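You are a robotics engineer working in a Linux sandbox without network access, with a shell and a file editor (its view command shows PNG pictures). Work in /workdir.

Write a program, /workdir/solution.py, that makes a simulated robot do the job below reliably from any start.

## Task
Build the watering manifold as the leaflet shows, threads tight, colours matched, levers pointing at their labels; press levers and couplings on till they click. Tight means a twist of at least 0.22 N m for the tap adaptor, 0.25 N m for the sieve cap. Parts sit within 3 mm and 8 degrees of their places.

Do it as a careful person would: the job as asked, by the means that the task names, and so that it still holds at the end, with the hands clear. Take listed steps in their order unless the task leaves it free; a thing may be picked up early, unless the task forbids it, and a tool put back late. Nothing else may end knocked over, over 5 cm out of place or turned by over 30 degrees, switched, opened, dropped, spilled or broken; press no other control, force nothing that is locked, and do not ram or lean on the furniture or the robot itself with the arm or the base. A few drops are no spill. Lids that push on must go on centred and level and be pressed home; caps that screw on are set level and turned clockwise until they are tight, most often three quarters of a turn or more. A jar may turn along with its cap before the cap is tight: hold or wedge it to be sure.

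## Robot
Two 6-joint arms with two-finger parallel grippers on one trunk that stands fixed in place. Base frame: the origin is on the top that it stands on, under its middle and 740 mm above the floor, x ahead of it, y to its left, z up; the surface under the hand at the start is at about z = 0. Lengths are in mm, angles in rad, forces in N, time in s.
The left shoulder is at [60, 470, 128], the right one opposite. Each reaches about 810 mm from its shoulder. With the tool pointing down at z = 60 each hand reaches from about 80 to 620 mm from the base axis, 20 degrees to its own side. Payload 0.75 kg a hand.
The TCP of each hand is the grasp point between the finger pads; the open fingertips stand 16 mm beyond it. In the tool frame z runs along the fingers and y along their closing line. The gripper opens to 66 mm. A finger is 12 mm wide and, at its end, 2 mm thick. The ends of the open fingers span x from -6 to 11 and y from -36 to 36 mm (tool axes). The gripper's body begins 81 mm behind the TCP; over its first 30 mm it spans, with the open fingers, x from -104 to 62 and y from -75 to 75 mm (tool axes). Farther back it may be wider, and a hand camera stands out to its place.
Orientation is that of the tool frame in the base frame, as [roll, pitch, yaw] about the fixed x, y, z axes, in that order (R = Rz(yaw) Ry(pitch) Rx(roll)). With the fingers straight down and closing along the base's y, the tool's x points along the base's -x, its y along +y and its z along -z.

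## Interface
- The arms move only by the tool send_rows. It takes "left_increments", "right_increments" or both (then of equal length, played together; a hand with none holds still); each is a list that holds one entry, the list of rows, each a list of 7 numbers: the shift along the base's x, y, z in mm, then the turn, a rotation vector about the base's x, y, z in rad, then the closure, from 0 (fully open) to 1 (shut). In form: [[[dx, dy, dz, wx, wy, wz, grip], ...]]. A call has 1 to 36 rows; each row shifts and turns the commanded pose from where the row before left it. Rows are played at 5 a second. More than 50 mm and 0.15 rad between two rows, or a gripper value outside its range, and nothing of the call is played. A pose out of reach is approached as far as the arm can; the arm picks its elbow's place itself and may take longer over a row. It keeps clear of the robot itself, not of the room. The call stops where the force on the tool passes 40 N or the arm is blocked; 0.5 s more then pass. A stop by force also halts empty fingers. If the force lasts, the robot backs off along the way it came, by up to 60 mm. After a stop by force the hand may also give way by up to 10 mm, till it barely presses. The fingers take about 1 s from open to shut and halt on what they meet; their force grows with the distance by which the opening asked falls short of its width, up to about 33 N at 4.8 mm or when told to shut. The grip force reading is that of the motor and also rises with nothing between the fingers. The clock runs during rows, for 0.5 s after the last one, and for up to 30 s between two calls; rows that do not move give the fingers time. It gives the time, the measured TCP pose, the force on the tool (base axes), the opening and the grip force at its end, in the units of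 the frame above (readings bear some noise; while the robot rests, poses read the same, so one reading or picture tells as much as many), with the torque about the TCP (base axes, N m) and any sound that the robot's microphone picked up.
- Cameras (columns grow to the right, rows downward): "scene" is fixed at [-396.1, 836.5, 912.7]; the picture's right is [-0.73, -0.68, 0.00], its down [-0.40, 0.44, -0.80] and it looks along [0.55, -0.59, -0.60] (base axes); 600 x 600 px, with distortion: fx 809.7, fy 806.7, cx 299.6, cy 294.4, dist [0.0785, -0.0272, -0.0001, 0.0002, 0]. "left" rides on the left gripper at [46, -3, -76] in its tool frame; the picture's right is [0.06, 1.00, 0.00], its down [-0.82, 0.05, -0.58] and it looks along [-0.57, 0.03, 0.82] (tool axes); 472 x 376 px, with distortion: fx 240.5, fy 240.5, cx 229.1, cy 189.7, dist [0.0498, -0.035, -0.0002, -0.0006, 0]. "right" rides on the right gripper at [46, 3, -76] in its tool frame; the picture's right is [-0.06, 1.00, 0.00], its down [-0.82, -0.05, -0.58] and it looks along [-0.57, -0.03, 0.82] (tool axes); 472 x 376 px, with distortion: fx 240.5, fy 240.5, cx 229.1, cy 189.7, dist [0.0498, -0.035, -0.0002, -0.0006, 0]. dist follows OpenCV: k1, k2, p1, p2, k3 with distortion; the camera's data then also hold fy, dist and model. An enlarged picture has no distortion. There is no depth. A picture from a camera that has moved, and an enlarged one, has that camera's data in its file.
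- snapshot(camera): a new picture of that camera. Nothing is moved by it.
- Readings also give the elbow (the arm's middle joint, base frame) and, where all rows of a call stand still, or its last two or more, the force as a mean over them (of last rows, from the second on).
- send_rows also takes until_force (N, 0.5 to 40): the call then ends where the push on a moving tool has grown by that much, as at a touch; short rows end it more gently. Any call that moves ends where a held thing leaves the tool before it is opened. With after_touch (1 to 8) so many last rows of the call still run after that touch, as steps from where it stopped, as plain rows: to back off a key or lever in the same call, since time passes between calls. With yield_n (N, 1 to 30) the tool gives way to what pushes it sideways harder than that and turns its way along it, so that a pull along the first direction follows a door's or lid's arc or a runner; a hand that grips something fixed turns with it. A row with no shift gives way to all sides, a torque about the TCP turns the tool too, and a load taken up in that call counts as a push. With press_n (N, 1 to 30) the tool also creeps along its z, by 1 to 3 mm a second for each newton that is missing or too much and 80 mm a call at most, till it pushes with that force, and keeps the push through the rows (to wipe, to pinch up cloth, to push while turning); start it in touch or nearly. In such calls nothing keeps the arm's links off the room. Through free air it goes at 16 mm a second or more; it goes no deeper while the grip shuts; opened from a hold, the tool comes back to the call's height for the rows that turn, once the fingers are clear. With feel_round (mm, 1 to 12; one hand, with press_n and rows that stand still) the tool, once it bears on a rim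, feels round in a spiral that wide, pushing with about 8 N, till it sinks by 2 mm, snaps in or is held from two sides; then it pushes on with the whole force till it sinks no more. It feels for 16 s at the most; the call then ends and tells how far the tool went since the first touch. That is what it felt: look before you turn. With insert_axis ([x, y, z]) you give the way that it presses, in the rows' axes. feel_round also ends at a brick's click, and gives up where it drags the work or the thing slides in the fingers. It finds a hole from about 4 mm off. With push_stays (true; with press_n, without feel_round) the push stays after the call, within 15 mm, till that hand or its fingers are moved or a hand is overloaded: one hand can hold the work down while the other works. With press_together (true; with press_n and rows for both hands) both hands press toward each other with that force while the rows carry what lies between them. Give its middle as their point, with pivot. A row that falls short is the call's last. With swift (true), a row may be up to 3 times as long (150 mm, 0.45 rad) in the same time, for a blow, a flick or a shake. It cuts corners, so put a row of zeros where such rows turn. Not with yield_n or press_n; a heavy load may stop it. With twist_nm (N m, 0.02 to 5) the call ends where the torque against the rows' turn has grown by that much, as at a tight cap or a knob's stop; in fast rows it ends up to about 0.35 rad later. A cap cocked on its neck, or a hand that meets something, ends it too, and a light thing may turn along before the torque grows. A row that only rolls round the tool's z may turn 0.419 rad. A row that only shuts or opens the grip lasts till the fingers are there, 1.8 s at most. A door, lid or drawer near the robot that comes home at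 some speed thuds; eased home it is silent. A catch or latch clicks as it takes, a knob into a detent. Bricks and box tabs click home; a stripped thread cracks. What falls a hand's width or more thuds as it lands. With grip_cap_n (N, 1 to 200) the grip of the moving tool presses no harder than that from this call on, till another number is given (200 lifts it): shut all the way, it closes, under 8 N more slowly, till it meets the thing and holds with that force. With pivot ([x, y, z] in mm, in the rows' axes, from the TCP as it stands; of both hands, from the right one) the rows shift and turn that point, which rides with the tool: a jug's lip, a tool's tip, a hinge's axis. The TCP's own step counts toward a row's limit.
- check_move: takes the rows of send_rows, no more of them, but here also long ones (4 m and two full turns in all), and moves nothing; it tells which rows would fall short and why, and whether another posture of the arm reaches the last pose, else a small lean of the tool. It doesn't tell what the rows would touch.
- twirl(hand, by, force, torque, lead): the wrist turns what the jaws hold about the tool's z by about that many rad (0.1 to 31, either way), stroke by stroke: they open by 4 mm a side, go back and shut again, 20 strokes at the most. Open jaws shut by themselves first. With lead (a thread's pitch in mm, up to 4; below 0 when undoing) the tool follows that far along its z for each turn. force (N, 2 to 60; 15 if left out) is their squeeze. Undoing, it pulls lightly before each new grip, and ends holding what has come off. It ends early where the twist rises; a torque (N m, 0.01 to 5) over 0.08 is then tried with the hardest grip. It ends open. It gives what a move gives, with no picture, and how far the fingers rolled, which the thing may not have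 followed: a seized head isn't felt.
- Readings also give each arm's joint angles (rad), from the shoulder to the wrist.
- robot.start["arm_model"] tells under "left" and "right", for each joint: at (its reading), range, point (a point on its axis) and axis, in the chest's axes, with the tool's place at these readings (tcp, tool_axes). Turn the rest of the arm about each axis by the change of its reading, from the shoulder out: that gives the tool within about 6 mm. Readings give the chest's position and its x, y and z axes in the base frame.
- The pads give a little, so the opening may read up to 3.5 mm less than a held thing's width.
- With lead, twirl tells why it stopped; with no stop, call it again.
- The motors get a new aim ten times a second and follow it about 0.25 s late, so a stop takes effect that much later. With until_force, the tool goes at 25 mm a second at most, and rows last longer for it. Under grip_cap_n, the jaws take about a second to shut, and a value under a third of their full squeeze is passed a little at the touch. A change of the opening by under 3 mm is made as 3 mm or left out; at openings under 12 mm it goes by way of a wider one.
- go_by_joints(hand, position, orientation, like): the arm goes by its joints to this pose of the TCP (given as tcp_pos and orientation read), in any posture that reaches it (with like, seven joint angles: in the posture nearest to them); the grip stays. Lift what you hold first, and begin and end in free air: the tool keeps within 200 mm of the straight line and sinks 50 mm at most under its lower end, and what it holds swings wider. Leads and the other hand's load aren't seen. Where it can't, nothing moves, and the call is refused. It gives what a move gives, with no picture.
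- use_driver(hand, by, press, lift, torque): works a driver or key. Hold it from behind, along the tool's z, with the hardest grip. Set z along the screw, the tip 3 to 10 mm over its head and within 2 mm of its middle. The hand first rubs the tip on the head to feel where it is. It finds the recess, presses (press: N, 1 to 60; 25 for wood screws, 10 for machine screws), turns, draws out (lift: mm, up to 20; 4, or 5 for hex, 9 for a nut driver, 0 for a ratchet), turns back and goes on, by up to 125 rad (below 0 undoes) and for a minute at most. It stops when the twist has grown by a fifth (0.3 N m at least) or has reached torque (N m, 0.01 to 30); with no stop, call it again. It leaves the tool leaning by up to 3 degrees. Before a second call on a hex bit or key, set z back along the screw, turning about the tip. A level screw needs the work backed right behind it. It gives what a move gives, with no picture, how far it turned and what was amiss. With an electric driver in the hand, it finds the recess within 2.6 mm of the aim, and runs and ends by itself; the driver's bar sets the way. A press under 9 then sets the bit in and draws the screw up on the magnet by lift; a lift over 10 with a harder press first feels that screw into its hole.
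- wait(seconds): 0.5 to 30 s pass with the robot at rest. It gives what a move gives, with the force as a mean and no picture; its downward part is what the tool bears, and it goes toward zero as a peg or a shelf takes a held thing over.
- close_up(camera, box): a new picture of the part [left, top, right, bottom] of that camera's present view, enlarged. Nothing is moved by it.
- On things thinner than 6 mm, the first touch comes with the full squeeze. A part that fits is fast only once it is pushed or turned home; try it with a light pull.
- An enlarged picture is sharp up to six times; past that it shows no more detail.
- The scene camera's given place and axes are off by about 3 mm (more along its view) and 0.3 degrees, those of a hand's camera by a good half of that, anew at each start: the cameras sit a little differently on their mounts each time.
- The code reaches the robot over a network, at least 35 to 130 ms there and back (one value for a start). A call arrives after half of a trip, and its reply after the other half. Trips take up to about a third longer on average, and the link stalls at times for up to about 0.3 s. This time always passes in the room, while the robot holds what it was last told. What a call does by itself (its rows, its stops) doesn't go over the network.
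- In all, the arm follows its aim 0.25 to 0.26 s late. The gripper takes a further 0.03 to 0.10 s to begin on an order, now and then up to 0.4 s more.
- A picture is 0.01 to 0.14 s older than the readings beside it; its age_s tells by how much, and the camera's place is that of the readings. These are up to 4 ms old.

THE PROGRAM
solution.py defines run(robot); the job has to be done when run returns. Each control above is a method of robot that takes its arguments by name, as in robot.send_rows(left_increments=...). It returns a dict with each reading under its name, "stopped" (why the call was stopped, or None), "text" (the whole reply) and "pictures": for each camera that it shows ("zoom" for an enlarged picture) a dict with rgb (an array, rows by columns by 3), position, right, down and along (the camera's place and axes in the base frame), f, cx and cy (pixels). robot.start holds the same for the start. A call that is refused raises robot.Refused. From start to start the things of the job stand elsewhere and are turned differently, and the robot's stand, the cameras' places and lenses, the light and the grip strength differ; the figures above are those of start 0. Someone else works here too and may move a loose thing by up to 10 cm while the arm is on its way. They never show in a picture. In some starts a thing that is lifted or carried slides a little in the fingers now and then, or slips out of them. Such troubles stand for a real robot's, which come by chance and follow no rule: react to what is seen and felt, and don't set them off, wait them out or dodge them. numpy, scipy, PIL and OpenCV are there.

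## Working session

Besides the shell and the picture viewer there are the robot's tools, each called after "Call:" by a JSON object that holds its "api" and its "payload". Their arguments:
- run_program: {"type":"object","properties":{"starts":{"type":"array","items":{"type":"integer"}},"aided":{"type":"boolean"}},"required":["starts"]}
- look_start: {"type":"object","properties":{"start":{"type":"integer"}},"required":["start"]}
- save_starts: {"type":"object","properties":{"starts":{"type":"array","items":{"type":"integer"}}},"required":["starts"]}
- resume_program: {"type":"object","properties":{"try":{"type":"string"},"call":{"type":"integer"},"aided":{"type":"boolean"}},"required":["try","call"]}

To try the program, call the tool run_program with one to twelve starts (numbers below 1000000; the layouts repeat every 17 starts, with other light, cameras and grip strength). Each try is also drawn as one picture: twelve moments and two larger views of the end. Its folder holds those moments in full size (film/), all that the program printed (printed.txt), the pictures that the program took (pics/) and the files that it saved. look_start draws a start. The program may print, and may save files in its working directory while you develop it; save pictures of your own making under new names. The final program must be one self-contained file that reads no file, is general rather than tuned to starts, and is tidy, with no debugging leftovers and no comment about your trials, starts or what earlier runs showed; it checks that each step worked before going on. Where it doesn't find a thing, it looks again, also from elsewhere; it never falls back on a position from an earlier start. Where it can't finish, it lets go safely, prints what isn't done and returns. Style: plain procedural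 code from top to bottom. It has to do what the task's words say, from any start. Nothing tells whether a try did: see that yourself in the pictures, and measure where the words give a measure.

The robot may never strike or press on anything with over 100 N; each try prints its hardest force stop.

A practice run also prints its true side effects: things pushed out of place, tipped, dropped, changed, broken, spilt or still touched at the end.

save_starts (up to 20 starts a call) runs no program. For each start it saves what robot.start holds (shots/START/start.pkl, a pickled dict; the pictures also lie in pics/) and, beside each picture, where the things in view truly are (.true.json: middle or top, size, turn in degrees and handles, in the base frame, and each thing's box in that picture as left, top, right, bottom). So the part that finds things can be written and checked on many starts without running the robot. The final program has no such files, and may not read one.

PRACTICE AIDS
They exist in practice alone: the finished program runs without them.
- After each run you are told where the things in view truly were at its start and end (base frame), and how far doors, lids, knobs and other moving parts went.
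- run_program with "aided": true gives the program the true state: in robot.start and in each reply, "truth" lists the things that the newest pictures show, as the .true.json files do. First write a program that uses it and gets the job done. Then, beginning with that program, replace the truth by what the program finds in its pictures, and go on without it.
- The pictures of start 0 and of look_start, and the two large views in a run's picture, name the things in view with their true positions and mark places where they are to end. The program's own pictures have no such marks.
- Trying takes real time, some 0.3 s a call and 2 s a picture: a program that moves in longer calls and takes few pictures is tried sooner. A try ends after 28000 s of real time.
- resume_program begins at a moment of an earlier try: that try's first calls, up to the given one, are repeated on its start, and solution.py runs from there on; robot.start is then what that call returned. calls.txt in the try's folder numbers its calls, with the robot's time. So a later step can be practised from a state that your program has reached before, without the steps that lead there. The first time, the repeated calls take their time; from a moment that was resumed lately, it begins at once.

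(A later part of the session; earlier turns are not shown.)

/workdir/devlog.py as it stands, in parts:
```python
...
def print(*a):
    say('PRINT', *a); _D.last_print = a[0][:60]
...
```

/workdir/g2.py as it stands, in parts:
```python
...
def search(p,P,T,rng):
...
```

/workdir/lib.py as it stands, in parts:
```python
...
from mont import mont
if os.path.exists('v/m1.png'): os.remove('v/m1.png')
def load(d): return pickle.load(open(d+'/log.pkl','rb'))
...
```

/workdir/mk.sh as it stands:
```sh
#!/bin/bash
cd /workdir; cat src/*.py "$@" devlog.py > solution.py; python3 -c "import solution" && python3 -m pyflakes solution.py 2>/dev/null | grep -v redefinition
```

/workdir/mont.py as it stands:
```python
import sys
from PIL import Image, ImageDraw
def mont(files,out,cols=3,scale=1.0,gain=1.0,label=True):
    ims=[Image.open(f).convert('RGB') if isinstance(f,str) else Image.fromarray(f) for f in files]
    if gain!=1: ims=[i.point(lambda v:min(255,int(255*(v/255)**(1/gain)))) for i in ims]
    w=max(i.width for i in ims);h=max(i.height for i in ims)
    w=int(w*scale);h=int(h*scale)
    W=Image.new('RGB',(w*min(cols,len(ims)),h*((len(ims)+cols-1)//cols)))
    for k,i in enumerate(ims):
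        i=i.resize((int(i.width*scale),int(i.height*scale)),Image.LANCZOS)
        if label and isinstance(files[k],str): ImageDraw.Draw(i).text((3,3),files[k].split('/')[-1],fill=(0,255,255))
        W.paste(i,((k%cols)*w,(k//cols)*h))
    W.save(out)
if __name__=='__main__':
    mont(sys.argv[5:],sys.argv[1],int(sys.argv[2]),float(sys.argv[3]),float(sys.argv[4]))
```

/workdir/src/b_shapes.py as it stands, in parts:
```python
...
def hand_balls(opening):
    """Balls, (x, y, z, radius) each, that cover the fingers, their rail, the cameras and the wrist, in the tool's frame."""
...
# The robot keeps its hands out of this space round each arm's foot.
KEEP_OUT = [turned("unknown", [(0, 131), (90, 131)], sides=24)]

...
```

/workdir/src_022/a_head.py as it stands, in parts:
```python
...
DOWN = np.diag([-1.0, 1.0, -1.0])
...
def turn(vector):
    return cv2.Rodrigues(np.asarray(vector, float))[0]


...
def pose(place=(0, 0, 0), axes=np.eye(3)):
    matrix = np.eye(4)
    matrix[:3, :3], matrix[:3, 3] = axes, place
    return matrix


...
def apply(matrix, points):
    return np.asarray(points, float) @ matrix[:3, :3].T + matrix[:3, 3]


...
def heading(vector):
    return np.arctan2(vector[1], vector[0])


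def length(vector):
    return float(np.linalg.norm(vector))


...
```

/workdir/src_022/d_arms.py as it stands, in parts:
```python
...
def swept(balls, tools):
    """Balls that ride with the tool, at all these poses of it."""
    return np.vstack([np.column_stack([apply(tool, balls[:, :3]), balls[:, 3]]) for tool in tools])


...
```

```bash
cd /workdir && export OMP_NUM_THREADS=1 && cat > k6.py <<'E'
from lib import *
R=pickle.load(open('runs/022_start0/exp.pkl','rb'))
rs=np.arange(235,95,-4)
D=[]
for (hand,az,z,yaw),t in R:
    m=re.search(r'row (\d+): the arm would meet[^;]*; short by ([\d.]+)',t)
    if m: D.append((az,z,yaw,rs[int(m.group(1))-1]+float(m.group(2)),hand))
print(len(D))
B=hand_balls(66)
P=[swept(B,[pose(turn(Z*az)@(r*X)+z*Z,turn(Z*(az+yaw))@DOWN)]) for az,z,yaw,r,h in D]
def dist(p,b):
    cx,a,bb,h,m=p
    q=np.maximum(np.column_stack([abs(b[:,0]-cx)-a,abs(b[:,1])-bb,b[:,2]-h]),0)
    return (np.linalg.norm(q,axis=1)-b[:,3]-m).min()
for p0 in ([0,80,80,50,30],[-10,100,100,20,10],[-10,50,50,70,60]):
    s=least_squares(lambda p:[dist(p,b) for b in P],p0);print(s.x,np.std(s.fun),abs(s.fun).max())
E=np.array(s.fun)
for k in range(3):
    for v in sorted({round(d[k],2) for d in D}): print(k,v,E[[round(d[k],2)==v for d in D]].mean().round(1),end='; ')
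    print()
pickle.dump(s.x,open('v/guard.pkl','wb'))
for d in sorted(glob.glob('runs/02[12]_start*')):
    try: log=load(d)
    except Exception: continue
    st=log[0][2]
    if 'arm_model' not in st: continue
    chest = pose(st["chest position"], np.transpose(st["chest axes"]))
    res=[]
    for n,e in enumerate(log):
        if e[0]!='send_rows': continue
        h=list(e[1])[0].split('_')[0];r=e[2]
        sh=apply(chest, st["arm_model"][h]["point"][1])
        T=pose(r[h+"_tcp_pos"]-sh*[1,1,0],Rotation.from_euler("xyz", r[h+"_orientation"]).as_matrix())
        if length(T[:2,3])>200: continue
        g=dist(s.x,swept(hand_balls(r[h+'_grip_width']),[T]))
        bad="robot's body" in r['text']
        if bad or g<4: res.append((n,round(g,1),round(heading(T[:3,3]),1),r[h+'_grip_width'],round(T[2,3]),'BAD' if bad else ''))
    if res: print(d,*[' '.join(map(str,x))+';' for x in res[:30]])
E
python3 k6.py
```

```text
252
[-0.92  32.303 22.794 18.019 95.452] 3.992929853074989 10.79339779794715
[  5.15  125.668 124.731  49.996  -6.016] 2.7319664958898597 5.4379574576512475
[-0.919 32.302 22.794 18.03  95.447] 3.9929308386164903 10.79338914551343
0 -2.2 0.9; 0 -1.2 -0.7; 0 -0.7 0.3; 0 -0.3 0.0; 0 0.3 0.0; 0 0.7 0.4; 0 1.2 -0.8; 0 2.2 0.6; 
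1 25 -1.3; 1 55 1.3; 
2 -1.4 -1.2; 2 -1.05 2.2; 2 -0.7 2.3; 2 -0.35 -0.9; 2 0.0 -4.7; 2 0.35 -0.9; 2 0.7 2.3; 2 1.05 2.3; 2 1.4 -1.4; 
runs/021_start17 478 0.9 -0.5 49.3 22 ; 479 0.7 -0.5 36.1 22 ;
runs/021_start19 1200 1.4 0.0 31.6 23 ; 1201 1.4 0.0 31.6 22 ; 1202 3.6 0.0 31.6 24 ; 1353 1.0 -0.6 32.1 22 ; 1354 3.5 -0.6 19.2 21 ;
runs/021_start20 1155 -1.2 -0.7 31.9 29 ; 1156 -4.5 -0.7 31.9 22 ; 1157 -1.2 -0.7 19.2 20 ;
runs/021_start21 566 0.7 -0.7 49.2 30 ; 567 -2.1 -0.7 49.2 22 ; 568 -2.4 -0.7 49.2 21 ; 569 -0.5 -0.7 49.2 24 ; 570 1.5 -0.7 35.9 25 ;
runs/021_start24 294 -0.3 -0.9 32.8 38 ; 295 -3.3 -0.9 32.8 31 ; 296 -2.0 -0.9 32.8 32 ; 297 -1.8 -0.9 19.4 32 ; 413 7.7 0.7 49.3 46 BAD; 554 3.3 -0.5 49.6 27 ; 555 0.7 -0.5 49.6 19 ; 556 0.5 -0.5 49.6 19 ; 557 2.1 -0.5 49.6 22 ;
runs/021_start32 321 3.6 0.3 32.8 31 ; 322 3.3 0.3 19.4 30 ; 971 0.6 -0.5 49.0 16 ; 972 -0.5 -0.5 36.8 15 ; 973 0.4 -0.5 36.8 44 ;
runs/021_start33 890 0.1 0.1 49.8 28 ; 891 -2.1 0.1 49.8 20 ; 892 -1.2 0.1 49.8 21 ; 893 -0.7 0.1 49.8 21 ; 894 -0.1 0.1 49.8 21 ; 895 0.7 0.1 36.1 21 ; 896 3.5 0.2 36.1 51 ;
runs/022_start1 1258 3.8 -0.7 49.6 53 ; 1260 -1.3 -0.7 49.6 30 ; 1261 -3.6 -0.7 49.6 22 ; 1262 -4.8 -0.7 35.9 22 ; 1263 3.1 -0.7 35.9 53 ;
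runs/022_start15 904 0.7 0.3 33.0 31 ; 905 0.4 0.3 33.0 30 ; 906 1.4 0.3 33.0 30 ; 907 2.3 0.3 33.0 30 ; 908 2.9 0.3 19.4 30 ; 1695 1.4 -0.5 49.5 22 ; 1696 -3.2 -0.5 49.5 16 ; 1697 -3.4 -0.5 49.5 15 ; 1698 -2.7 -0.5 49.5 14 ; 1699 -0.7 -0.5 49.5 15 ; 1700 -0.2 -0.5 36.7 16 ; 1701 2.4 -0.5 36.7 46 ;
runs/022_start3 1470 -1.3 -0.7 31.9 28 ; 1471 -5.5 -0.7 31.9 19 ; 1472 -5.8 -0.7 31.9 20 ; 1473 -4.8 -0.7 31.9 21 ; 1474 -0.4 -0.7 19.2 22 ;
runs/022_start4 1062 3.2 -0.7 49.3 20 ; 1063 2.9 -0.7 49.3 20 ;
runs/022_start7 859 2.2 -0.9 33.0 39 ; 860 -0.2 -0.9 33.0 32 ; 861 -0.5 -0.9 19.3 32 ; 985 6.7 0.7 49.3 47 BAD; 1179 5.9 -0.5 49.9 40 BAD; 1332 2.5 -0.5 49.9 22 ; 1333 3.5 -0.5 49.9 23 ; 1334 3.5 -0.5 49.9 23 ; 1335 3.0 -0.5 49.9 23 ;
```

```bash
cd /workdir && export OMP_NUM_THREADS=1 && sed -i 's/\[(0, 131), (90, 131)\]/[(0, 126), (90, 126)]/' src/b_shapes.py && sed -i "s/^if os.path.exists('v\/m1.png'): os.remove('v\/m1.png')/try: os.remove('v\/m1.png')\nexcept OSError: pass/" lib.py && (python3 p2.py 0 0 1 2 3 4 5 6 7 8 > v/pa.txt 2>&1 & python3 p2.py 0 9 10 11 12 13 14 15 16 > v/pb.txt 2>&1; wait); cat v/pa.txt v/pb.txt | cut -c1-220
```

```text
0 [353. -82.   0.] [('cap', 'plain'), ('lever', 'orange')]
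   picks 26 10s
1 [356. -88.   0.] [('cap', 'plain'), ('lever', 'orange')]
   picks 23 9s
2 [ 299. -160.    0.] [('cap', 'plain'), ('lever', 'orange')]
   picks 27 12s
3 [ 311. -133.    0.] [('cap', 'plain'), ('lever', 'blue')]
   picks 25 11s
4 [ 308. -136.    0.] [('cap', 'plain'), ('lever', 'orange')]
   picks 29 14s
5 [359.   8.   0.] [('sieve', 'plain'), ('cap', 'plain')]
   picks 25 11s
6 [353.  62.   0.] [('cap', 'plain'), ('coupling', 'red')]
   picks 22 8s
7 [314.  59.   0.] [('cap', 'plain'), ('lever', 'orange')]
   picks 26 12s
8 [353.   8.   0.] [('cap', 'plain'), ('coupling', 'red')]
   picks 22 8s
9 [362. -97.   0.] [('cap', 'plain'), ('lever', 'orange')]
   picks 25 10s
10 [359. -37.   0.] [('cap', 'plain'), ('coupling', 'blue')]
   picks 21 8s
11 [356.   5.   0.] [('cap', 'plain'), ('lever', 'orange')]
   picks 27 10s
12 [356.   8.   0.] [('cap', 'plain'), ('lever', 'red')]
   picks 25 11s
13 [362.   2.   0.] [('cap', 'plain'), ('lever', 'orange')]
   picks 24 10s
14 [356.  98.   0.] [('cap', 'plain'), ('lever', 'orange')]
   picks 24 11s
15 [305.  11.   0.] [('cap', 'plain'), ('adaptor', 'plain')]
   picks 23 11s
16 [302. -22.   0.] [('cap', 'plain'), ('lever', 'orange')]
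   picks 23 11s
```

```bash
cd /workdir && ./mk.sh && rm -rf src_023 && cp -r src src_023 && df -h /workdir | tail -1 && free -m
```

```text
(no output)
```

Call:
{"api": "run_program", "payload": {"starts": [35,39,40,41,43,44,45,46,48]}}

```text
start 35: the program ran to its end; ended at 1921 s after 1599 calls; force stops 0; side effects: none; picture: runs/023_start35/film.png
truly, at the start (base frame, mm): check valve middle [369.0, 229.0, 12.0], turned -31.0 degrees; check valve middle [192.0, 24.0, 12.0], turned -163.0 degrees; check valve middle [455.0, 404.0, 12.0], turned -57.0 degrees; check valve middle [281.0, 317.0, 12.0], turned 11.0 degrees; mesh sieve middle [142.0, 64.0, 23.0], turned -137.0 degrees; tap adaptor middle [467.0, 264.0, 22.0], turned 161.0 degrees; red hose coupling middle [439.0, -212.0, 15.0], turned -65.0 degrees; red tap lever middle [160.0, -338.0, 8.0], turned -75.0 degrees; tap adaptor middle [170.0, 374.0, 22.0], turned 11.0 degrees; yellow hose coupling middle [140.0, -267.0, 15.0], turned -31.0 degrees; yellow tap lever middle [410.0, -281.0, 8.0], turned -79.0 degrees; tap adaptor middle [123.0, 181.0, 22.0], turned 40.0 degrees; blue hose coupling middle [283.0, -514.0, 15.0], turned -81.0 degrees; blue tap lever middle [433.0, -493.0, 8.0], turned -170.0 degrees; tap adaptor middle [434.0, -106.0, 22.0], turned -96.0 degrees; orange hose coupling middle [360.0, -355.0, 15.0], turned -174.0 degrees
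truly, at the end (base frame, mm): check valve middle [357.0, -60.0, 66.0], turned -80.0 degrees; check valve middle [358.0, -190.0, 66.0], turned -58.0 degrees; check valve middle [358.0, 5.0, 66.0], turned 10.0 degrees; tap adaptor middle [358.0, -125.0, 79.0], turned 138.0 degrees; red hose coupling middle [358.0, 5.0, 106.0], turned -26.0 degrees; red tap lever middle [280.0, 5.0, 44.0], turned -90.0 degrees; tap adaptor middle [358.0, -190.0, 79.0], turned 23.0 degrees; yellow hose coupling middle [358.0, -60.0, 106.0], turned 3.0 degrees; yellow tap lever middle [280.0, -60.0, 44.0], turned -89.0 degrees; tap adaptor middle [358.0, 5.0, 79.0], turned -27.0 degrees; blue hose coupling middle [358.0, -125.0, 106.0], turned -9.0 degrees; blue tap lever middle [280.0, -125.0, 44.0], turned -89.0 degrees; tap adaptor middle [358.0, -60.0, 79.0], turned -105.0 degrees; orange hose coupling middle [358.0, -190.0, 106.0], turned -109.0 degrees; orange tap lever middle [280.0, -190.0, 44.0], turned -89.0 degrees; sieve cap middle [358.0, 85.0, 88.0], turned 164.0 degrees
The manifold is built.

start 39: the program ran to its end; ended at 1875 s after 1570 calls; force stops 0; side effects: none; picture: runs/023_start39/film.png
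truly, at the start (base frame, mm): check valve middle [159.0, 172.0, 12.0], turned -58.0 degrees; check valve middle [234.0, 383.0, 12.0], turned -148.0 degrees; check valve middle [161.0, 219.0, 12.0], turned 137.0 degrees; check valve middle [160.0, 332.0, 12.0], turned 154.0 degrees; mesh sieve middle [461.0, 349.0, 23.0], turned -82.0 degrees; tap adaptor middle [135.0, 79.0, 22.0], turned 147.0 degrees; red hose coupling middle [383.0, -275.0, 15.0], turned -2.0 degrees; red tap lever middle [340.0, -190.0, 8.0], turned 60.0 degrees; tap adaptor middle [454.0, 140.0, 22.0], turned -113.0 degrees; yellow hose coupling middle [212.0, -127.0, 15.0], turned -32.0 degrees; yellow tap lever middle [144.0, -147.0, 8.0], turned -52.0 degrees; tap adaptor middle [294.0, 504.0, 22.0], turned 34.0 degrees; blue hose coupling middle [377.0, -378.0, 15.0], turned -5.0 degrees; blue tap lever middle [204.0, -430.0, 8.0], turned 87.0 degrees; tap adaptor middle [549.0, 326.0, 22.0], turned 35.0 degrees; orange hose coupling middle [187.0, -29.0, 15.0], turned -92.0 degrees
truly, at the end (base frame, mm): check valve middle [358.0, 40.0, 66.0], turned -155.0 degrees; tap adaptor middle [358.0, -25.0, 79.0], turned 141.0 degrees; red hose coupling middle [358.0, 105.0, 106.0], turned -21.0 degrees; red tap lever middle [280.0, 105.0, 44.0], turned -90.0 degrees; tap adaptor middle [358.0, -90.0, 79.0], turned -96.0 degrees; yellow hose coupling middle [358.0, 40.0, 106.0], turned -88.0 degrees; yellow tap lever middle [280.0, 40.0, 44.0], turned -90.0 degrees; tap adaptor middle [358.0, 40.0, 79.0], turned -19.0 degrees; blue hose coupling middle [358.0, -25.0, 106.0], turned 2.0 degrees; blue tap lever middle [280.0, -25.0, 44.0], turned -91.0 degrees; tap adaptor middle [358.0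, 105.0, 79.0], turned -20.0 degrees; orange hose coupling middle [358.0, -90.0, 106.0], turned -122.0 degrees; orange tap lever middle [280.0, -90.0, 44.0], turned -92.0 degrees; sieve cap middle [358.0, 185.0, 88.0], turned 116.0 degrees; seed tray middle [488.0, -560.0, 25.0], turned -3.0 degrees
The manifold is built.

start 40: the program ran to its end; ended at 1769 s after 1538 calls; force stops 0; side effects: none; picture: runs/023_start40/film.png
truly, at the start (base frame, mm): check valve middle [315.0, 323.0, 12.0], turned 70.0 degrees; check valve middle [308.0, 525.0, 12.0], turned 119.0 degrees; check valve middle [312.0, 375.0, 12.0], turned 99.0 degrees; check valve middle [403.0, 396.0, 12.0], turned -84.0 degrees; mesh sieve middle [165.0, 263.0, 23.0], turned 172.0 degrees; tap adaptor middle [269.0, 450.0, 22.0], turned 106.0 degrees; red hose coupling middle [156.0, -339.0, 15.0], turned -166.0 degrees; red tap lever middle [115.0, -82.0, 8.0], turned 123.0 degrees; tap adaptor middle [414.0, 525.0, 22.0], turned -13.0 degrees; yellow hose coupling middle [363.0, -157.0, 15.0], turned -47.0 degrees; yellow tap lever middle [212.0, -79.0, 8.0], turned -18.0 degrees; tap adaptor middle [450.0, 287.0, 22.0], turned -93.0 degrees; blue hose coupling middle [453.0, -274.0, 15.0], turned -102.0 degrees; blue tap lever middle [342.0, -259.0, 8.0], turned -179.0 degrees; tap adaptor middle [198.0, 443.0, 22.0], turned 65.0 degrees; orange hose coupling middle [431.0, -139.0, 15.0], turned -83.0 degrees
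truly, at the end (base frame, mm): check valve middle [358.0, 90.0, 66.0], turned 115.0 degrees; check valve middle [358.0, 25.0, 66.0], turned 118.0 degrees; check valve middle [358.0, -40.0, 66.0], turned 161.0 degrees; check valve middle [358.0, 155.0, 66.0], turned -86.0 degrees; tap adaptor middle [358.0, 25.0, 79.0], turned 103.0 degrees; red hose coupling middle [358.0, 155.0, 106.0], turned 148.0 degrees; tap adaptor middle [358.0, 90.0, 79.0], turned 17.0 degrees; yellow hose coupling middle [358.0, 90.0, 106.0], turned -23.0 degrees; yellow tap lever middle [280.0, 90.0, 44.0], turned -91.0 degrees; tap adaptor middle [358.0, -40.0, 79.0], turned -27.0 degrees; blue hose coupling middle [358.0, 25.0, 106.0], turned -40.0 degrees; blue tap lever middle [280.0, 25.0, 44.0], turned -90.0 degrees; tap adaptor middle [358.0, 155.0, 79.0], turned 45.0 degrees; orange hose coupling middle [358.0, -40.0, 106.0], turned -32.0 degrees; orange tap lever middle [280.0, -40.0, 44.0], turned -90.0 degrees; sieve cap middle [358.0, 235.0, 88.0], turned -144.0 degrees
The manifold is built.

start 41: the program ran to its end; ended at 2496 s after 2076 calls; force stops 0; side effects: none; picture: runs/023_start41/film.png
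truly, at the start (base frame, mm): check valve middle [101.0, 299.0, 12.0], turned 38.0 degrees; check valve middle [-4.0, 323.0, 12.0], turned -83.0 degrees; check valve middle [145.0, 362.0, 12.0], turned -108.0 degrees; check valve middle [298.0, 545.0, 12.0], turned -72.0 degrees; mesh sieve middle [329.0, 601.0, 23.0], turned -97.0 degrees; tap adaptor middle [100.0, 215.0, 22.0], turned -29.0 degrees; red hose coupling middle [466.0, -205.0, 15.0], turned 5.0 degrees; red tap lever middle [143.0, -271.0, 8.0], turned -24.0 degrees; tap adaptor middle [188.0, 580.0, 22.0], turned -55.0 degrees; yellow hose coupling middle [140.0, -346.0, 15.0], turned -153.0 degrees; yellow tap lever middle [137.0, -82.0, 8.0], turned -146.0 degrees; tap adaptor middle [204.0, 388.0, 22.0], turned 96.0 degrees; blue hose coupling middle [118.0, 61.0, 15.0], turned 97.0 degrees; blue tap lever middle [237.0, -245.0, 8.0], turned 135.0 degrees; tap adaptor middle [380.0, -13.0, 22.0], turned 112.0 degrees; orange hose coupling middle [106.0, -156.0, 15.0], turned -24.0 degrees
truly, at the end (base frame, mm): check valve middle [308.0, 90.0, 66.0], turned -26.0 degrees; mesh sieve middle [308.0, 236.0, 74.0], turned 132.0 degrees; tap adaptor middle [308.0, 155.0, 79.0], turned -167.0 degrees; red hose coupling middle [308.0, 155.0, 106.0], turned 152.0 degrees; red tap lever middle [230.0, 155.0, 44.0], turned -90.0 degrees; tap adaptor middle [308.0, 25.0, 79.0], turned -73.0 degrees; yellow hose coupling middle [308.0, 90.0, 106.0], turned 25.0 degrees; yellow tap lever middle [230.0, 90.0, 44.0], turned -90.0 degrees; tap adaptor middle [308.0, -40.0, 79.0], turned 118.0 degrees; blue hose coupling middle [308.0, 25.0, 106.0], turned 124.0 degrees; blue tap lever middle [230.0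, 25.0, 44.0], turned -91.0 degrees; tap adaptor middle [308.0, 90.0, 79.0], turned 100.0 degrees; orange hose coupling middle [308.0, -40.0, 106.0], turned -25.0 degrees; orange tap lever middle [230.0, -40.0, 44.0], turned -90.0 degrees; sieve cap middle [308.0, 235.0, 88.0], turned 53.0 degrees; seed tray middle [438.0, -510.0, 25.0], turned -3.0 degrees
The manifold is built.

start 43: the program ran to its end; ended at 1940 s after 1655 calls; force stops 0; side effects: none; picture: runs/023_start43/film.png
truly, at the start (base frame, mm): check valve middle [469.0, 238.0, 12.0], turned -24.0 degrees; check valve middle [455.0, 78.0, 12.0], turned 117.0 degrees; check valve middle [199.0, 314.0, 12.0], turned -160.0 degrees; check valve middle [143.0, 130.0, 12.0], turned -177.0 degrees; mesh sieve middle [386.0, 325.0, 23.0], turned 149.0 degrees; tap adaptor middle [360.0, 218.0, 22.0], turned 35.0 degrees; red hose coupling middle [268.0, -484.0, 15.0], turned -81.0 degrees; red tap lever middle [429.0, -309.0, 8.0], turned 133.0 degrees; tap adaptor middle [567.0, 347.0, 22.0], turned -94.0 degrees; yellow hose coupling middle [339.0, -331.0, 15.0], turned 25.0 degrees; yellow tap lever middle [445.0, -104.0, 8.0], turned -104.0 degrees; tap adaptor middle [209.0, 182.0, 22.0], turned 112.0 degrees; blue hose coupling middle [215.0, -23.0, 15.0], turned -125.0 degrees; blue tap lever middle [338.0, -409.0, 8.0], turned -3.0 degrees; tap adaptor middle [93.0, 311.0, 22.0], turned 26.0 degrees; orange hose coupling middle [193.0, -109.0, 15.0], turned -108.0 degrees
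truly, at the end (base frame, mm): check valve middle [357.0, -190.0, 66.0], turned -67.0 degrees; mesh sieve middle [358.0, 85.0, 74.0], turned 147.0 degrees; tap adaptor middle [358.0, -60.0, 79.0], turned -54.0 degrees; red hose coupling middle [358.0, 5.0, 106.0], turned 22.0 degrees; red tap lever middle [280.0, 5.0, 44.0], turned -92.0 degrees; tap adaptor middle [358.0, -190.0, 79.0], turned -148.0 degrees; yellow hose coupling middle [358.0, -60.0, 106.0], turned 109.0 degrees; yellow tap lever middle [280.0, -60.0, 44.0], turned -89.0 degrees; tap adaptor middle [358.0, 5.0, 79.0], turned 65.0 degrees; blue hose coupling middle [358.0, -125.0, 106.0], turned 2.0 degrees; blue tap lever middle [280.0, -125.0, 44.0], turned -89.0 degrees; tap adaptor middle [358.0, -125.0, 79.0], turned 65.0 degrees; orange hose coupling middle [358.0, -190.0, 106.0], turned 36.0 degrees; orange tap lever middle [280.0, -190.0, 44.0], turned -92.0 degrees; sieve cap middle [358.0, 85.0, 88.0], turned 4.0 degrees; clay plant pot middle [398.0, 570.0, 70.0], turned -90.0 degrees
The manifold is built.

start 44: the program ran to its end; ended at 1953 s after 1585 calls; force stops 0; side effects: none; picture: runs/023_start44/film.png
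truly, at the start (base frame, mm): check valve middle [203.0, 24.0, 12.0], turned -157.0 degrees; check valve middle [85.0, 161.0, 12.0], turned 166.0 degrees; check valve middle [418.0, 192.0, 12.0], turned 148.0 degrees; check valve middle [46.0, 234.0, 12.0], turned 88.0 degrees; mesh sieve middle [343.0, 339.0, 23.0], turned -74.0 degrees; tap adaptor middle [440.0, 87.0, 22.0], turned -29.0 degrees; red hose coupling middle [392.0, -246.0, 15.0], turned 154.0 degrees; red tap lever middle [317.0, -292.0, 8.0], turned 164.0 degrees; tap adaptor middle [269.0, 263.0, 22.0], turned -39.0 degrees; yellow hose coupling middle [124.0, -299.0, 15.0], turned 17.0 degrees; yellow tap lever middle [172.0, -125.0, 8.0], turned 126.0 degrees; tap adaptor middle [193.0, 334.0, 22.0], turned 109.0 degrees; blue tap lever middle [235.0, -436.0, 8.0], turned 19.0 degrees; tap adaptor middle [523.0, 270.0, 22.0], turned -42.0 degrees; orange hose coupling middle [88.0, -162.0, 15.0], turned -112.0 degrees; orange tap lever middle [255.0, -349.0, 8.0], turned -65.0 degrees
truly, at the end (base frame, mm): check valve middle [358.0, -140.0, 66.0], turned -76.0 degrees; mesh sieve middle [358.0, 134.0, 74.0], turned -77.0 degrees; tap adaptor middle [358.0, -10.0, 79.0], turned -43.0 degrees; red hose coupling middle [358.0, 55.0, 106.0], turned -41.0 degrees; red tap lever middle [280.0, 55.0, 44.0], turned -90.0 degrees; tap adaptor middle [358.0, -75.0, 79.0], turned -68.0 degrees; yellow hose coupling middle [358.0, -10.0, 106.0], turned -21.0 degrees; yellow tap lever middle [280.0, -10.0, 44.0], turned -90.0 degrees; tap adaptor middle [358.0, 55.0, 79.0], turned 126.0 degrees; blue hose coupling middle [358.0, -75.0, 106.0], turned -78.0 degrees; blue tap lever middle [280.0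, -75.0, 44.0], turned -90.0 degrees; tap adaptor middle [358.0, -140.0, 79.0], turned -96.0 degrees; orange hose coupling middle [358.0, -140.0, 106.0], turned -46.0 degrees; orange tap lever middle [280.0, -140.0, 44.0], turned -90.0 degrees; sieve cap middle [358.0, 135.0, 88.0], turned -79.0 degrees; clay plant pot middle [398.0, 620.0, 70.0], turned -90.0 degrees
The manifold is built.

start 45: the program ran to its end; ended at 2022 s after 1619 calls; force stops 0; side effects: none; picture: runs/023_start45/film.png
truly, at the start (base frame, mm): check valve middle [97.0, 134.0, 12.0], turned 61.0 degrees; check valve middle [464.0, 216.0, 12.0], turned 31.0 degrees; check valve middle [627.0, 317.0, 12.0], turned 56.0 degrees; check valve middle [91.0, 296.0, 12.0], turned 72.0 degrees; mesh sieve middle [423.0, 335.0, 23.0], turned -157.0 degrees; tap adaptor middle [515.0, 352.0, 22.0], turned -71.0 degrees; red hose coupling middle [140.0, -51.0, 15.0], turned -72.0 degrees; red tap lever middle [295.0, -223.0, 8.0], turned 165.0 degrees; tap adaptor middle [254.0, 292.0, 22.0], turned 124.0 degrees; yellow hose coupling middle [360.0, -280.0, 15.0], turned -164.0 degrees; yellow tap lever middle [464.0, -197.0, 8.0], turned 54.0 degrees; tap adaptor middle [240.0, 500.0, 22.0], turned -151.0 degrees; blue hose coupling middle [453.0, -16.0, 15.0], turned -149.0 degrees; blue tap lever middle [150.0, -337.0, 8.0], turned -129.0 degrees; tap adaptor middle [330.0, 368.0, 22.0], turned 15.0 degrees; orange hose coupling middle [568.0, -209.0, 15.0], turned 130.0 degrees
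truly, at the end (base frame, mm): check valve middle [358.0, -90.0, 66.0], turned 31.0 degrees; check valve middle [358.0, 105.0, 66.0], turned -59.0 degrees; mesh sieve middle [358.0, 185.0, 74.0], turned -160.0 degrees; tap adaptor middle [358.0, 105.0, 79.0], turned -118.0 degrees; red hose coupling middle [358.0, 105.0, 106.0], turned -98.0 degrees; red tap lever middle [280.0, 105.0, 44.0], turned -89.0 degrees; tap adaptor middle [358.0, -25.0, 79.0], turned 120.0 degrees; yellow hose coupling middle [358.0, 40.0, 106.0], turned -96.0 degrees; yellow tap lever middle [280.0, 40.0, 44.0], turned -91.0 degrees; tap adaptor middle [358.0, 40.0, 79.0], turned 71.0 degrees; blue hose coupling middle [358.0, -25.0, 106.0], turned 121.0 degrees; blue tap lever middle [280.0, -25.0, 44.0], turned -91.0 degrees; tap adaptor middle [358.0, -90.0, 79.0], turned -40.0 degrees; orange hose coupling middle [358.0, -90.0, 106.0], turned 136.0 degrees; orange tap lever middle [280.0, -90.0, 44.0], turned -90.0 degrees; sieve cap middle [358.0, 185.0, 88.0], turned -36.0 degrees
The manifold is built.

start 46: the program ran to its end; ended at 1912 s after 1603 calls; force stops 0; side effects: none; picture: runs/023_start46/film.png
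truly, at the start (base frame, mm): check valve middle [178.0, -22.0, 12.0], turned 34.0 degrees; check valve middle [457.0, 207.0, 12.0], turned 177.0 degrees; check valve middle [84.0, 285.0, 12.0], turned -34.0 degrees; check valve middle [233.0, 274.0, 12.0], turned 107.0 degrees; mesh sieve middle [166.0, 254.0, 23.0], turned -67.0 degrees; tap adaptor middle [560.0, 469.0, 22.0], turned 75.0 degrees; red hose coupling middle [376.0, -323.0, 15.0], turned 135.0 degrees; red tap lever middle [75.0, -118.0, 8.0], turned -1.0 degrees; tap adaptor middle [174.0, 140.0, 22.0], turned -123.0 degrees; yellow hose coupling middle [439.0, -160.0, 15.0], turned 160.0 degrees; yellow tap lever middle [305.0, -193.0, 8.0], turned -24.0 degrees; tap adaptor middle [225.0, 463.0, 22.0], turned 132.0 degrees; blue hose coupling middle [427.0, -86.0, 15.0], turned 119.0 degrees; blue tap lever middle [272.0, -344.0, 8.0], turned -156.0 degrees; tap adaptor middle [446.0, 443.0, 22.0], turned 18.0 degrees; orange hose coupling middle [123.0, 57.0, 15.0], turned -147.0 degrees
truly, at the end (base frame, mm): check valve middle [358.0, 105.0, 66.0], turned 130.0 degrees; check valve middle [358.0, 40.0, 65.0], turned 101.0 degrees; tap adaptor middle [358.0, 105.0, 79.0], turned 67.0 degrees; red hose coupling middle [358.0, 105.0, 106.0], turned -22.0 degrees; red tap lever middle [280.0, 105.0, 44.0], turned -90.0 degrees; tap adaptor middle [358.0, -25.0, 79.0], turned -127.0 degrees; yellow hose coupling middle [358.0, 40.0, 106.0], turned -51.0 degrees; yellow tap lever middle [280.0, 40.0, 44.0], turned -90.0 degrees; tap adaptor middle [358.0, -90.0, 79.0], turned 79.0 degrees; blue hose coupling middle [358.0, -25.0, 106.0], turned 159.0 degrees; blue tap lever middle [280.0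, -25.0, 44.0], turned -90.0 degrees; tap adaptor middle [358.0, 40.0, 79.0], turned 48.0 degrees; orange hose coupling middle [358.0, -90.0, 106.0], turned -84.0 degrees; orange tap lever middle [280.0, -90.0, 44.0], turned -91.0 degrees; sieve cap middle [358.0, 185.0, 88.0], turned -30.0 degrees; clay plant pot middle [398.0, 670.0, 70.0], turned -90.0 degrees
The manifold is built.

start 48: the program ran to its end; ended at 1862 s after 1515 calls; force stops 0; side effects: none; picture: runs/023_start48/film.png
truly, at the start (base frame, mm): check valve middle [438.0, 166.0, 12.0], turned 118.0 degrees; check valve middle [166.0, 318.0, 12.0], turned -26.0 degrees; check valve middle [463.0, 404.0, 12.0], turned 96.0 degrees; check valve middle [479.0, 352.0, 12.0], turned 177.0 degrees; mesh sieve middle [450.0, 289.0, 23.0], turned 11.0 degrees; tap adaptor middle [429.0, 517.0, 22.0], turned 8.0 degrees; red hose coupling middle [200.0, -94.0, 15.0], turned -147.0 degrees; red tap lever middle [298.0, -204.0, 8.0], turned 86.0 degrees; tap adaptor middle [387.0, 451.0, 22.0], turned -69.0 degrees; yellow hose coupling middle [305.0, -132.0, 15.0], turned -129.0 degrees; yellow tap lever middle [436.0, -73.0, 8.0], turned -111.0 degrees; tap adaptor middle [278.0, 551.0, 22.0], turned -59.0 degrees; blue hose coupling middle [460.0, 14.0, 15.0], turned 62.0 degrees; blue tap lever middle [142.0, -311.0, 8.0], turned -115.0 degrees; tap adaptor middle [338.0, 637.0, 22.0], turned 178.0 degrees; orange hose coupling middle [187.0, -191.0, 15.0], turned -84.0 degrees
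truly, at the end (base frame, mm): check valve middle [358.0, 10.0, 66.0], turned 160.0 degrees; check valve middle [358.0, 74.0, 66.0], turned 126.0 degrees; mesh sieve middle [358.0, 285.0, 74.0], turned -40.0 degrees; tap adaptor middle [358.0, 205.0, 79.0], turned -45.0 degrees; red hose coupling middle [358.0, 205.0, 106.0], turned 44.0 degrees; red tap lever middle [280.0, 205.0, 44.0], turned -89.0 degrees; tap adaptor middle [358.0, 140.0, 79.0], turned -32.0 degrees; yellow hose coupling middle [358.0, 140.0, 106.0], turned 55.0 degrees; yellow tap lever middle [280.0, 140.0, 44.0], turned -89.0 degrees; tap adaptor middle [358.0, 10.0, 79.0], turned -63.0 degrees; blue hose coupling middle [358.0, 75.0, 106.0], turned 110.0 degrees; blue tap lever middle [280.0, 75.0, 44.0], turned -89.0 degrees; tap adaptor middle [358.0, 75.0, 79.0], turned -83.0 degrees; orange hose coupling middle [358.0, 10.0, 106.0], turned 25.0 degrees; orange tap lever middle [280.0, 10.0, 44.0], turned -92.0 degrees; sieve cap middle [358.0, 285.0, 88.0], turned 17.0 degrees
The manifold is built.
```

```bash
cd /workdir; for d in runs/023_start*; do echo $d; grep -E "PRINT|!!|CRASH|end;|cpu" $d/say.txt | cut -c1-170; done; ls runs/023_start41 runs/023_start41/film
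```

```text
runs/023_start35
[116 152s] prepare [] 18 ['board', 'leaflet', 'left', 'post', 'pot', 'right', 'tray'] cpu 42
[121 172s] PRINT sieve: the sieve is no longer where it was
[1599 1920s] PRINT The manifold is built.
[1599 1920s] end; cpu 76
runs/023_start39
[108 145s] prepare [] 18 ['board', 'leaflet', 'left', 'post', 'pot', 'right', 'tray'] cpu 40
[1570 1875s] PRINT The manifold is built.
[1570 1875s] end; cpu 73
runs/023_start40
[106 138s] prepare [] 18 ['board', 'leaflet', 'left', 'post', 'pot', 'right', 'tray'] cpu 38
[1538 1769s] PRINT The manifold is built.
[1538 1769s] end; cpu 71
runs/023_start41
[186 193s] prepare [] 18 ['board', 'leaflet', 'left', 'post', 'pot', 'right', 'tray'] cpu 52
[188 202s] PRINT sieve: the sieve is no longer where it was
[214 240s] recover [('sieve', 'plain')] cpu 13
[223 254s] PRINT sieve: no clear way for the left arm
[475 539s]    !! heard: thud
[475 539s]    !! stopped in row 9 (left hand): the held thing left the tool; the commanded pose is now the measured one
[475 539s] PRINT valve of the yellow outlet: the left arm stopped: stopped in row 9 (left hand): the held thing left the tool; the commanded pose is now the measured one
[582 667s] PRINT valve of the red outlet: the valve has slipped out of the fingers
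[593 684s] PRINT valve of the red outlet: the valve lies otherwise than it seemed to
[801 943s] PRINT adaptor of the orange outlet: the adaptor is no longer where it was
[848 997s] recover [('adaptor', 'plain')] cpu 29
[868 1033s] PRINT adaptor of the orange outlet: the adaptor is no longer where it was
[902 1071s] recover [('adaptor', 'plain')] cpu 15
[1205 1459s] choose ===== adaptor of the yellow outlet [384.64 -17.5    4.08] {'left': [0.0]} cpu 78
[2076 2496s] PRINT The manifold is built.
[2076 2496s] end; cpu 246
runs/023_start43
[112 145s] prepare [] 19 ['board', 'leaflet', 'left', 'post', 'pot', 'right', 'tray'] cpu 43
[1655 1940s] PRINT The manifold is built.
[1655 1940s] end; cpu 78
runs/023_start44
[112 153s] prepare [] 18 ['board', 'leaflet', 'left', 'post', 'pot', 'right', 'tray'] cpu 42
[1585 1953s] PRINT The manifold is built.
[1585 1953s] end; cpu 74
runs/023_start45
[113 174s] prepare [] 18 ['board', 'leaflet', 'left', 'post', 'pot', 'right', 'tray'] cpu 41
[1049 1320s] PRINT lever of the blue outlet: the lever is no longer where it was
[1382 1720s]    !! heard: thud
[1382 1720s]    !! stopped in row 23 (right hand): the held thing left the tool; the commanded pose is now the measured one
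[1382 1720s] PRINT coupling of the yellow outlet: the right arm stopped: stopped in row 23 (right hand): the held thing left the tool; the commanded pose is now the measu
[1619 2022s] PRINT The manifold is built.
[1619 2022s] end; cpu 79
runs/023_start46
[113 169s] prepare [] 18 ['board', 'leaflet', 'left', 'post', 'pot', 'right', 'tray'] cpu 40
[1146 1358s]    !! heard: thud
[1146 1358s]    !! stopped in row 9 (right hand): the held thing left the tool; the commanded pose is now the measured one
[1146 1358s] PRINT lever of the orange outlet: the right arm stopped: stopped in row 9 (right hand): the held thing left the tool; the commanded pose is now the measured 
[1603 1912s] PRINT The manifold is built.
[1603 1912s] end; cpu 74
runs/023_start48
[108 149s] prepare [] 18 ['board', 'leaflet', 'left', 'post', 'pot', 'right', 'tray'] cpu 40
[113 168s] PRINT sieve: the sieve is no longer where it was
[294 394s] PRINT valve of the orange outlet: the valve is no longer where it was
[397 502s] PRINT valve of the red outlet: the valve is no longer where it was
[1515 1862s] PRINT The manifold is built.
[1515 1862s] end; cpu 79
runs/023_start41:
calls.txt
dev.pkl
film
film.png
log.pkl
pics
printed.txt
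say.txt
solution.py

runs/023_start41/film:
00_0s.png
01_47s.png
02_134s.png
03_228s.png
04_347s.png
05_660s.png
06_813s.png
07_1119s.png
08_1389s.png
09_1709s.png
10_2338s.png
11_2496s.png
```

View /workdir/runs/023_start41/film.png

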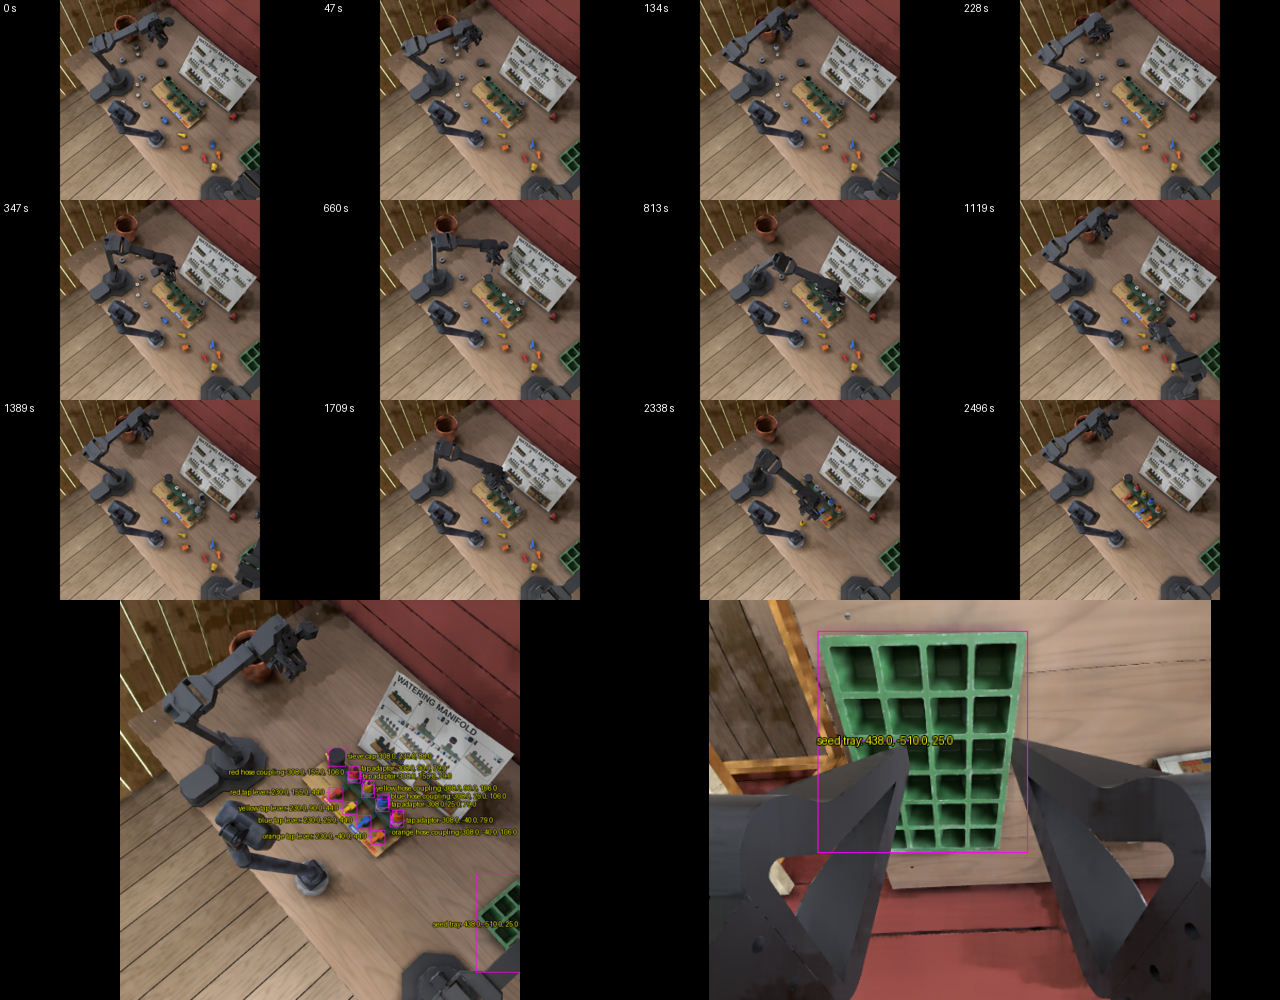

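```bash
cd /workdir && sed -n 1,200p runs/023_start41/say.txt | grep -v -E "look_in_hand|sight_seat |sink|grip_anew" | cut -c1-200 | head -90
```

```text
[186 193s] prepare [] 18 ['board', 'leaflet', 'left', 'post', 'pot', 'right', 'tray'] cpu 52
[186 193s] choose ===== sieve [328.5  596.08   0.27] {'left': [0.0, -0.25, 0.25]}
[188 202s] PRINT sieve: the sieve is no longer where it was
[195 209s] note_part ('sieve', 'plain') [374.21 641.77  21.46] up [ 0.   -0.01  1.  ] 0.58
[205 228s] note_part ('sieve', 'plain') [372.82 642.19  22.14] up [ 0.01 -0.01  1.  ] 0.73
[214 240s] recover [('sieve', 'plain')] cpu 13
[214 240s] choose ===== sieve [373.03 641.9   -0.96] {'left': [0.0, -0.25, 0.25]}
[214 240s] plan_move ('sieve', 'plain') left [400. 300.   0.] tips 0 q [-0.22  0.22  2.01 -0.58  0.97  1.86]
[221 252s] pick left [370.99 642.91  -1.61] w 28.9 q [ 0.21  0.18  2.08  0.64  0.99 -1.98]
[223 254s] PRINT sieve: no clear way for the left arm
[233 270s] put_down [400. 300.   0.]
[236 274s] recover [('sieve', 'plain')]
[236 274s] choose ===== sieve [401.34 299.49   0.  ] {'left': [0.0, -0.25, 0.25]}
[246 284s] pick left [400.61 299.55   0.63] w 29.2 q [-0.48  0.23  1.89  0.03  1.02  0.56]
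[277 313s] sight_seated sieve [ 0.18  0.32 -1.1 ] [-0.01  0.01  0.01] 0.52
[277 313s] choose ===== cap [377.05 385.38   0.49] {'left': [0.0]}
[284 321s] pick left [379.97 391.88   1.43] w 51.9 q [-0.26  0.14  2.14  0.04  0.87 -0.26]
[397 454s] screw_tight [ -0.81 177.34  72.89] [0.0, 0.04, 0.03, 0.06, 0.31, 0.41, 0.45, 0.53]
[402 457s] sight_seated cap [-1.08 -0.64  0.35] [-0.    0.01 -0.  ] 0.79
[402 457s] choose ===== valve of the blue outlet [142.91 358.3   -0.38] {'left': [0.0, -0.25, 0.25], 'right': [0.0, -0.25, 0.25]}
[410 469s] pick left [147.03 360.44   1.08] w 19.1 q [-0.89 -0.28  2.61  0.02  1.06 -0.09]
[432 488s] sight_seated valve of the blue outlet [ 0.41 -0.37  1.05] [ 0.  0. -0.] 0.99
[432 488s] choose ===== valve of the orange outlet [ -2.79 318.13  -0.61] {'left': [-0.25, 0.25], 'right': [0.0, -0.25, 0.25]}
[443 502s] pick left [ -2.21 319.28   0.19] w 19.5 q [-1.89 -0.2   2.54 -0.05  1.04 -0.26]
[465 524s] sight_seated valve of the orange outlet [-0.28  0.47  1.68] [ 0. -0. -0.] 0.97
[465 524s] choose ===== valve of the yellow outlet [102.16 296.01  -0.34] {'left': [0.0, -0.25, 0.25], 'right': [-0.25, 0.25]}
[472 534s] pick left [102.58 296.51   0.79] w 19.5 q [-1.29 -0.14  2.49 -0.02  1.05 -0.21]
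[475 539s]    !! heard: thud
[475 539s]    !! stopped in row 9 (left hand): the held thing left the tool; the commanded pose is now the measured one
[475 539s] PRINT valve of the yellow outlet: the left arm stopped: stopped in row 9 (left hand): the held thing left the tool; the commanded pose is now the measured one
[482 546s] note_part ('valve', 'plain') [232.58 196.24  25.85] up [-0. -0. -1.] 0.94
[483 546s] recover []
[483 546s] choose ===== valve of the yellow outlet [296.77 542.17  -0.67] {'left': [0.0, -0.25, 0.25], 'right': [-0.25, 0.25]}
[490 556s] pick left [297.47 545.22   2.1 ] w 19.5 q [ 0.29 -0.1   2.41  0.03  0.84  1.08]
[513 578s] sight_seated valve of the yellow outlet [ 0.1  -0.41 -0.19] [ 0. -0.  0.] 0.94
[513 578s] choose ===== valve of the red outlet [232.58 196.25  37.45] {'left': [0.0, -0.25, 0.25]}
[513 578s] plan_move none
[513 578s] plan_rescue ('valve', 'plain') left [400.  300.   23.2] tips 2 q [-0.49  0.27  1.93  0.04  0.95 -0.61]
[520 588s] pick left [232.89 196.64  36.96] w 14.4 q [-1.03  0.09  2.14  0.04  0.92 -0.76]
[530 600s] put_down [400.  300.   23.2]
[530 600s] plan_move none
[530 600s] plan_rescue ('valve', 'plain') left [400.  300.   23.2] tips 2 q [-0.48  0.27  1.93  0.04  0.94 -2.05]
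[541 612s] pick left [400.49 300.11  23.83] w 14.4 q [-0.48  0.27  1.92  0.04  0.95 -0.48]
[552 626s] put_down [400.  300.   23.2]
[552 626s] plan_move none
[552 626s] plan_rescue ('valve', 'plain') left [400.  300.   23.2] tips 2 q [-0.48  0.27  1.93  0.04  0.94 -2.05]
[562 641s] pick left [401.25 298.88  23.9 ] w 14.4 q [-0.49  0.27  1.92  0.04  0.95 -0.48]
[573 654s] put_down [400.  300.   23.2]
[573 654s] plan_move none
[573 654s] plan_rescue ('valve', 'plain') left [400.  300.   23.2] tips 2 q [-0.48  0.27  1.93  0.04  0.94 -2.05]
[581 666s] pick left [401.8  299.3   23.92] w 19.5 q [-0.49  0.28  1.92  0.04  0.94 -0.48]
[582 667s] PRINT valve of the red outlet: the valve has slipped out of the fingers
[591 677s] note_part ('valve', 'plain') [411.96 240.73  13.85] up [-0.98 -0.04  0.17] 0.86
[591 677s] recover []
[591 677s] choose ===== valve of the red outlet [414.28 229.53  11.9 ] {'left': [0.0, -0.25, 0.25]}
[591 677s] plan_move ('valve', 'plain') left [409.42 356.4    7.61] tips 1 q [-0.21  0.67  1.46 -0.23  1.72 -0.8 ]
[593 684s] PRINT valve of the red outlet: the valve lies otherwise than it seemed to
[596 688s] recover []
[596 688s] choose ===== valve of the red outlet [416.26 232.68   3.34] {'left': [0.0, -0.25, 0.25]}
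[596 688s] plan_move none
[596 688s] plan_rescue ('valve', 'plain') left [388.84 297.72   7.6 ] tips 1 q [-0.46  0.3   1.89 -0.    1.01 -2.01]
[603 698s] pick left [415.17 230.03   8.99] w 22.2 q [-0.55  0.36  1.79 -0.06  0.96  2.62]
[615 718s] put_down [388.84 297.72   7.6 ]
[615 718s] plan_move ('valve', 'plain') left [400. 300.   0.] tips 0 q [-0.02  0.39  2.08 -1.02  1.13  2.36]
[626 731s] pick left [388.33 300.53   7.8 ] w 19.5 q [-0.28  0.54  1.59 -0.32  1.44 -0.04]
[637 746s] put_down [400. 300.   0.]
[644 758s] pick left [400.59 298.01   1.52] w 19.5 q [-0.49  0.26  1.92  0.04  0.96 -2.05]
[666 778s] sight_seated valve of the red outlet [-0.28  0.23 -0.26] [ 0. -0. -0.] 0.94
[666 778s] choose ===== adaptor of the blue outlet [187.52 573.51   2.28] {'left': [0.0], 'right': [0.0]}
[673 789s] pick left [186.8  578.64   2.63] w 35.9 q [ 0.69 -0.36  2.69  0.04  0.81  0.43]
[793 929s] screw_tight [  1.32 -31.53  57.62] [0.05, 0.09, 0.27, 0.29, 0.32, 0.35, 0.37, 0.45]
[798 932s] sight_seated adaptor of the blue outlet [0.84 0.06 1.86] [ 0. -0. -0.] 0.68
[798 932s] choose ===== adaptor of the orange outlet [373.79 -19.23   1.9 ] {'right': [0.0]}
[801 943s] PRINT adaptor of the orange outlet: the adaptor is no longer where it was
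[848 997s] recover [('adaptor', 'plain')] cpu 29
[848 997s] choose ===== adaptor of the orange outlet [ 97.5  210.45   1.89] {'right': [0.0]}
[848 997s] plan_move ('adaptor', 'plain') left [400.   0.   0.] tips 0 q [-0.97  0.97  0.69  0.04  1.48 -0.05]
[856 1013s] pick left [101.73 213.11   0.95] w 35.9 q [-1.43 -0.04  2.39  0.05  0.8  -1.7 ]
[865 1025s] put_down [400.   0.   0.]
[868 1033s] PRINT adaptor of the orange outlet: the adaptor is no longer where it was
[902 1071s] recover [('adaptor', 'plain')] cpu 15
[902 1071s] choose ===== adaptor of the orange outlet [202.46 380.67   3.1 ] {'right': [0.0]}
[902 1071s] plan_move ('adaptor', 'plain') left [ 200. -150.    0.] tips 0 q [-1.31  0.81  1.09 -0.23  0.8  -2.6 ]
[911 1089s] pick left [205.69 386.47   2.33] w 36.3 q [-0.26 -0.01  2.46 -0.22  1.15 -0.35]
[923 1105s] put_down [ 200. -150.    0.]
[933 1120s] pick right [ 196.57 -150.93    1.2 ] w 35.9 q [1.16 0.18 2.07 0.02 0.91 1.1 ]
[1066 1277s] screw_tight [ -0.85 -97.57  58.08] [0.05, 0.03, 0.03, 0.21, 0.29, 0.32, 0.35, 0.45]
[1071 1281s] sight_seated adaptor of the orange outlet [ 0.3  -0.71  1.17] [-0.  0.  0.] 0.51
[1075 1288s] note_part ('adaptor', 'plain') [384.46 -17.3   25.68] up [ 0.01 -0.01  1.  ] 0.8
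[1203 1459s] note_part ('adaptor', 'plain') [416.18  24.53  19.57] up [-0.88 -0.01 -0.47] 0.78
```

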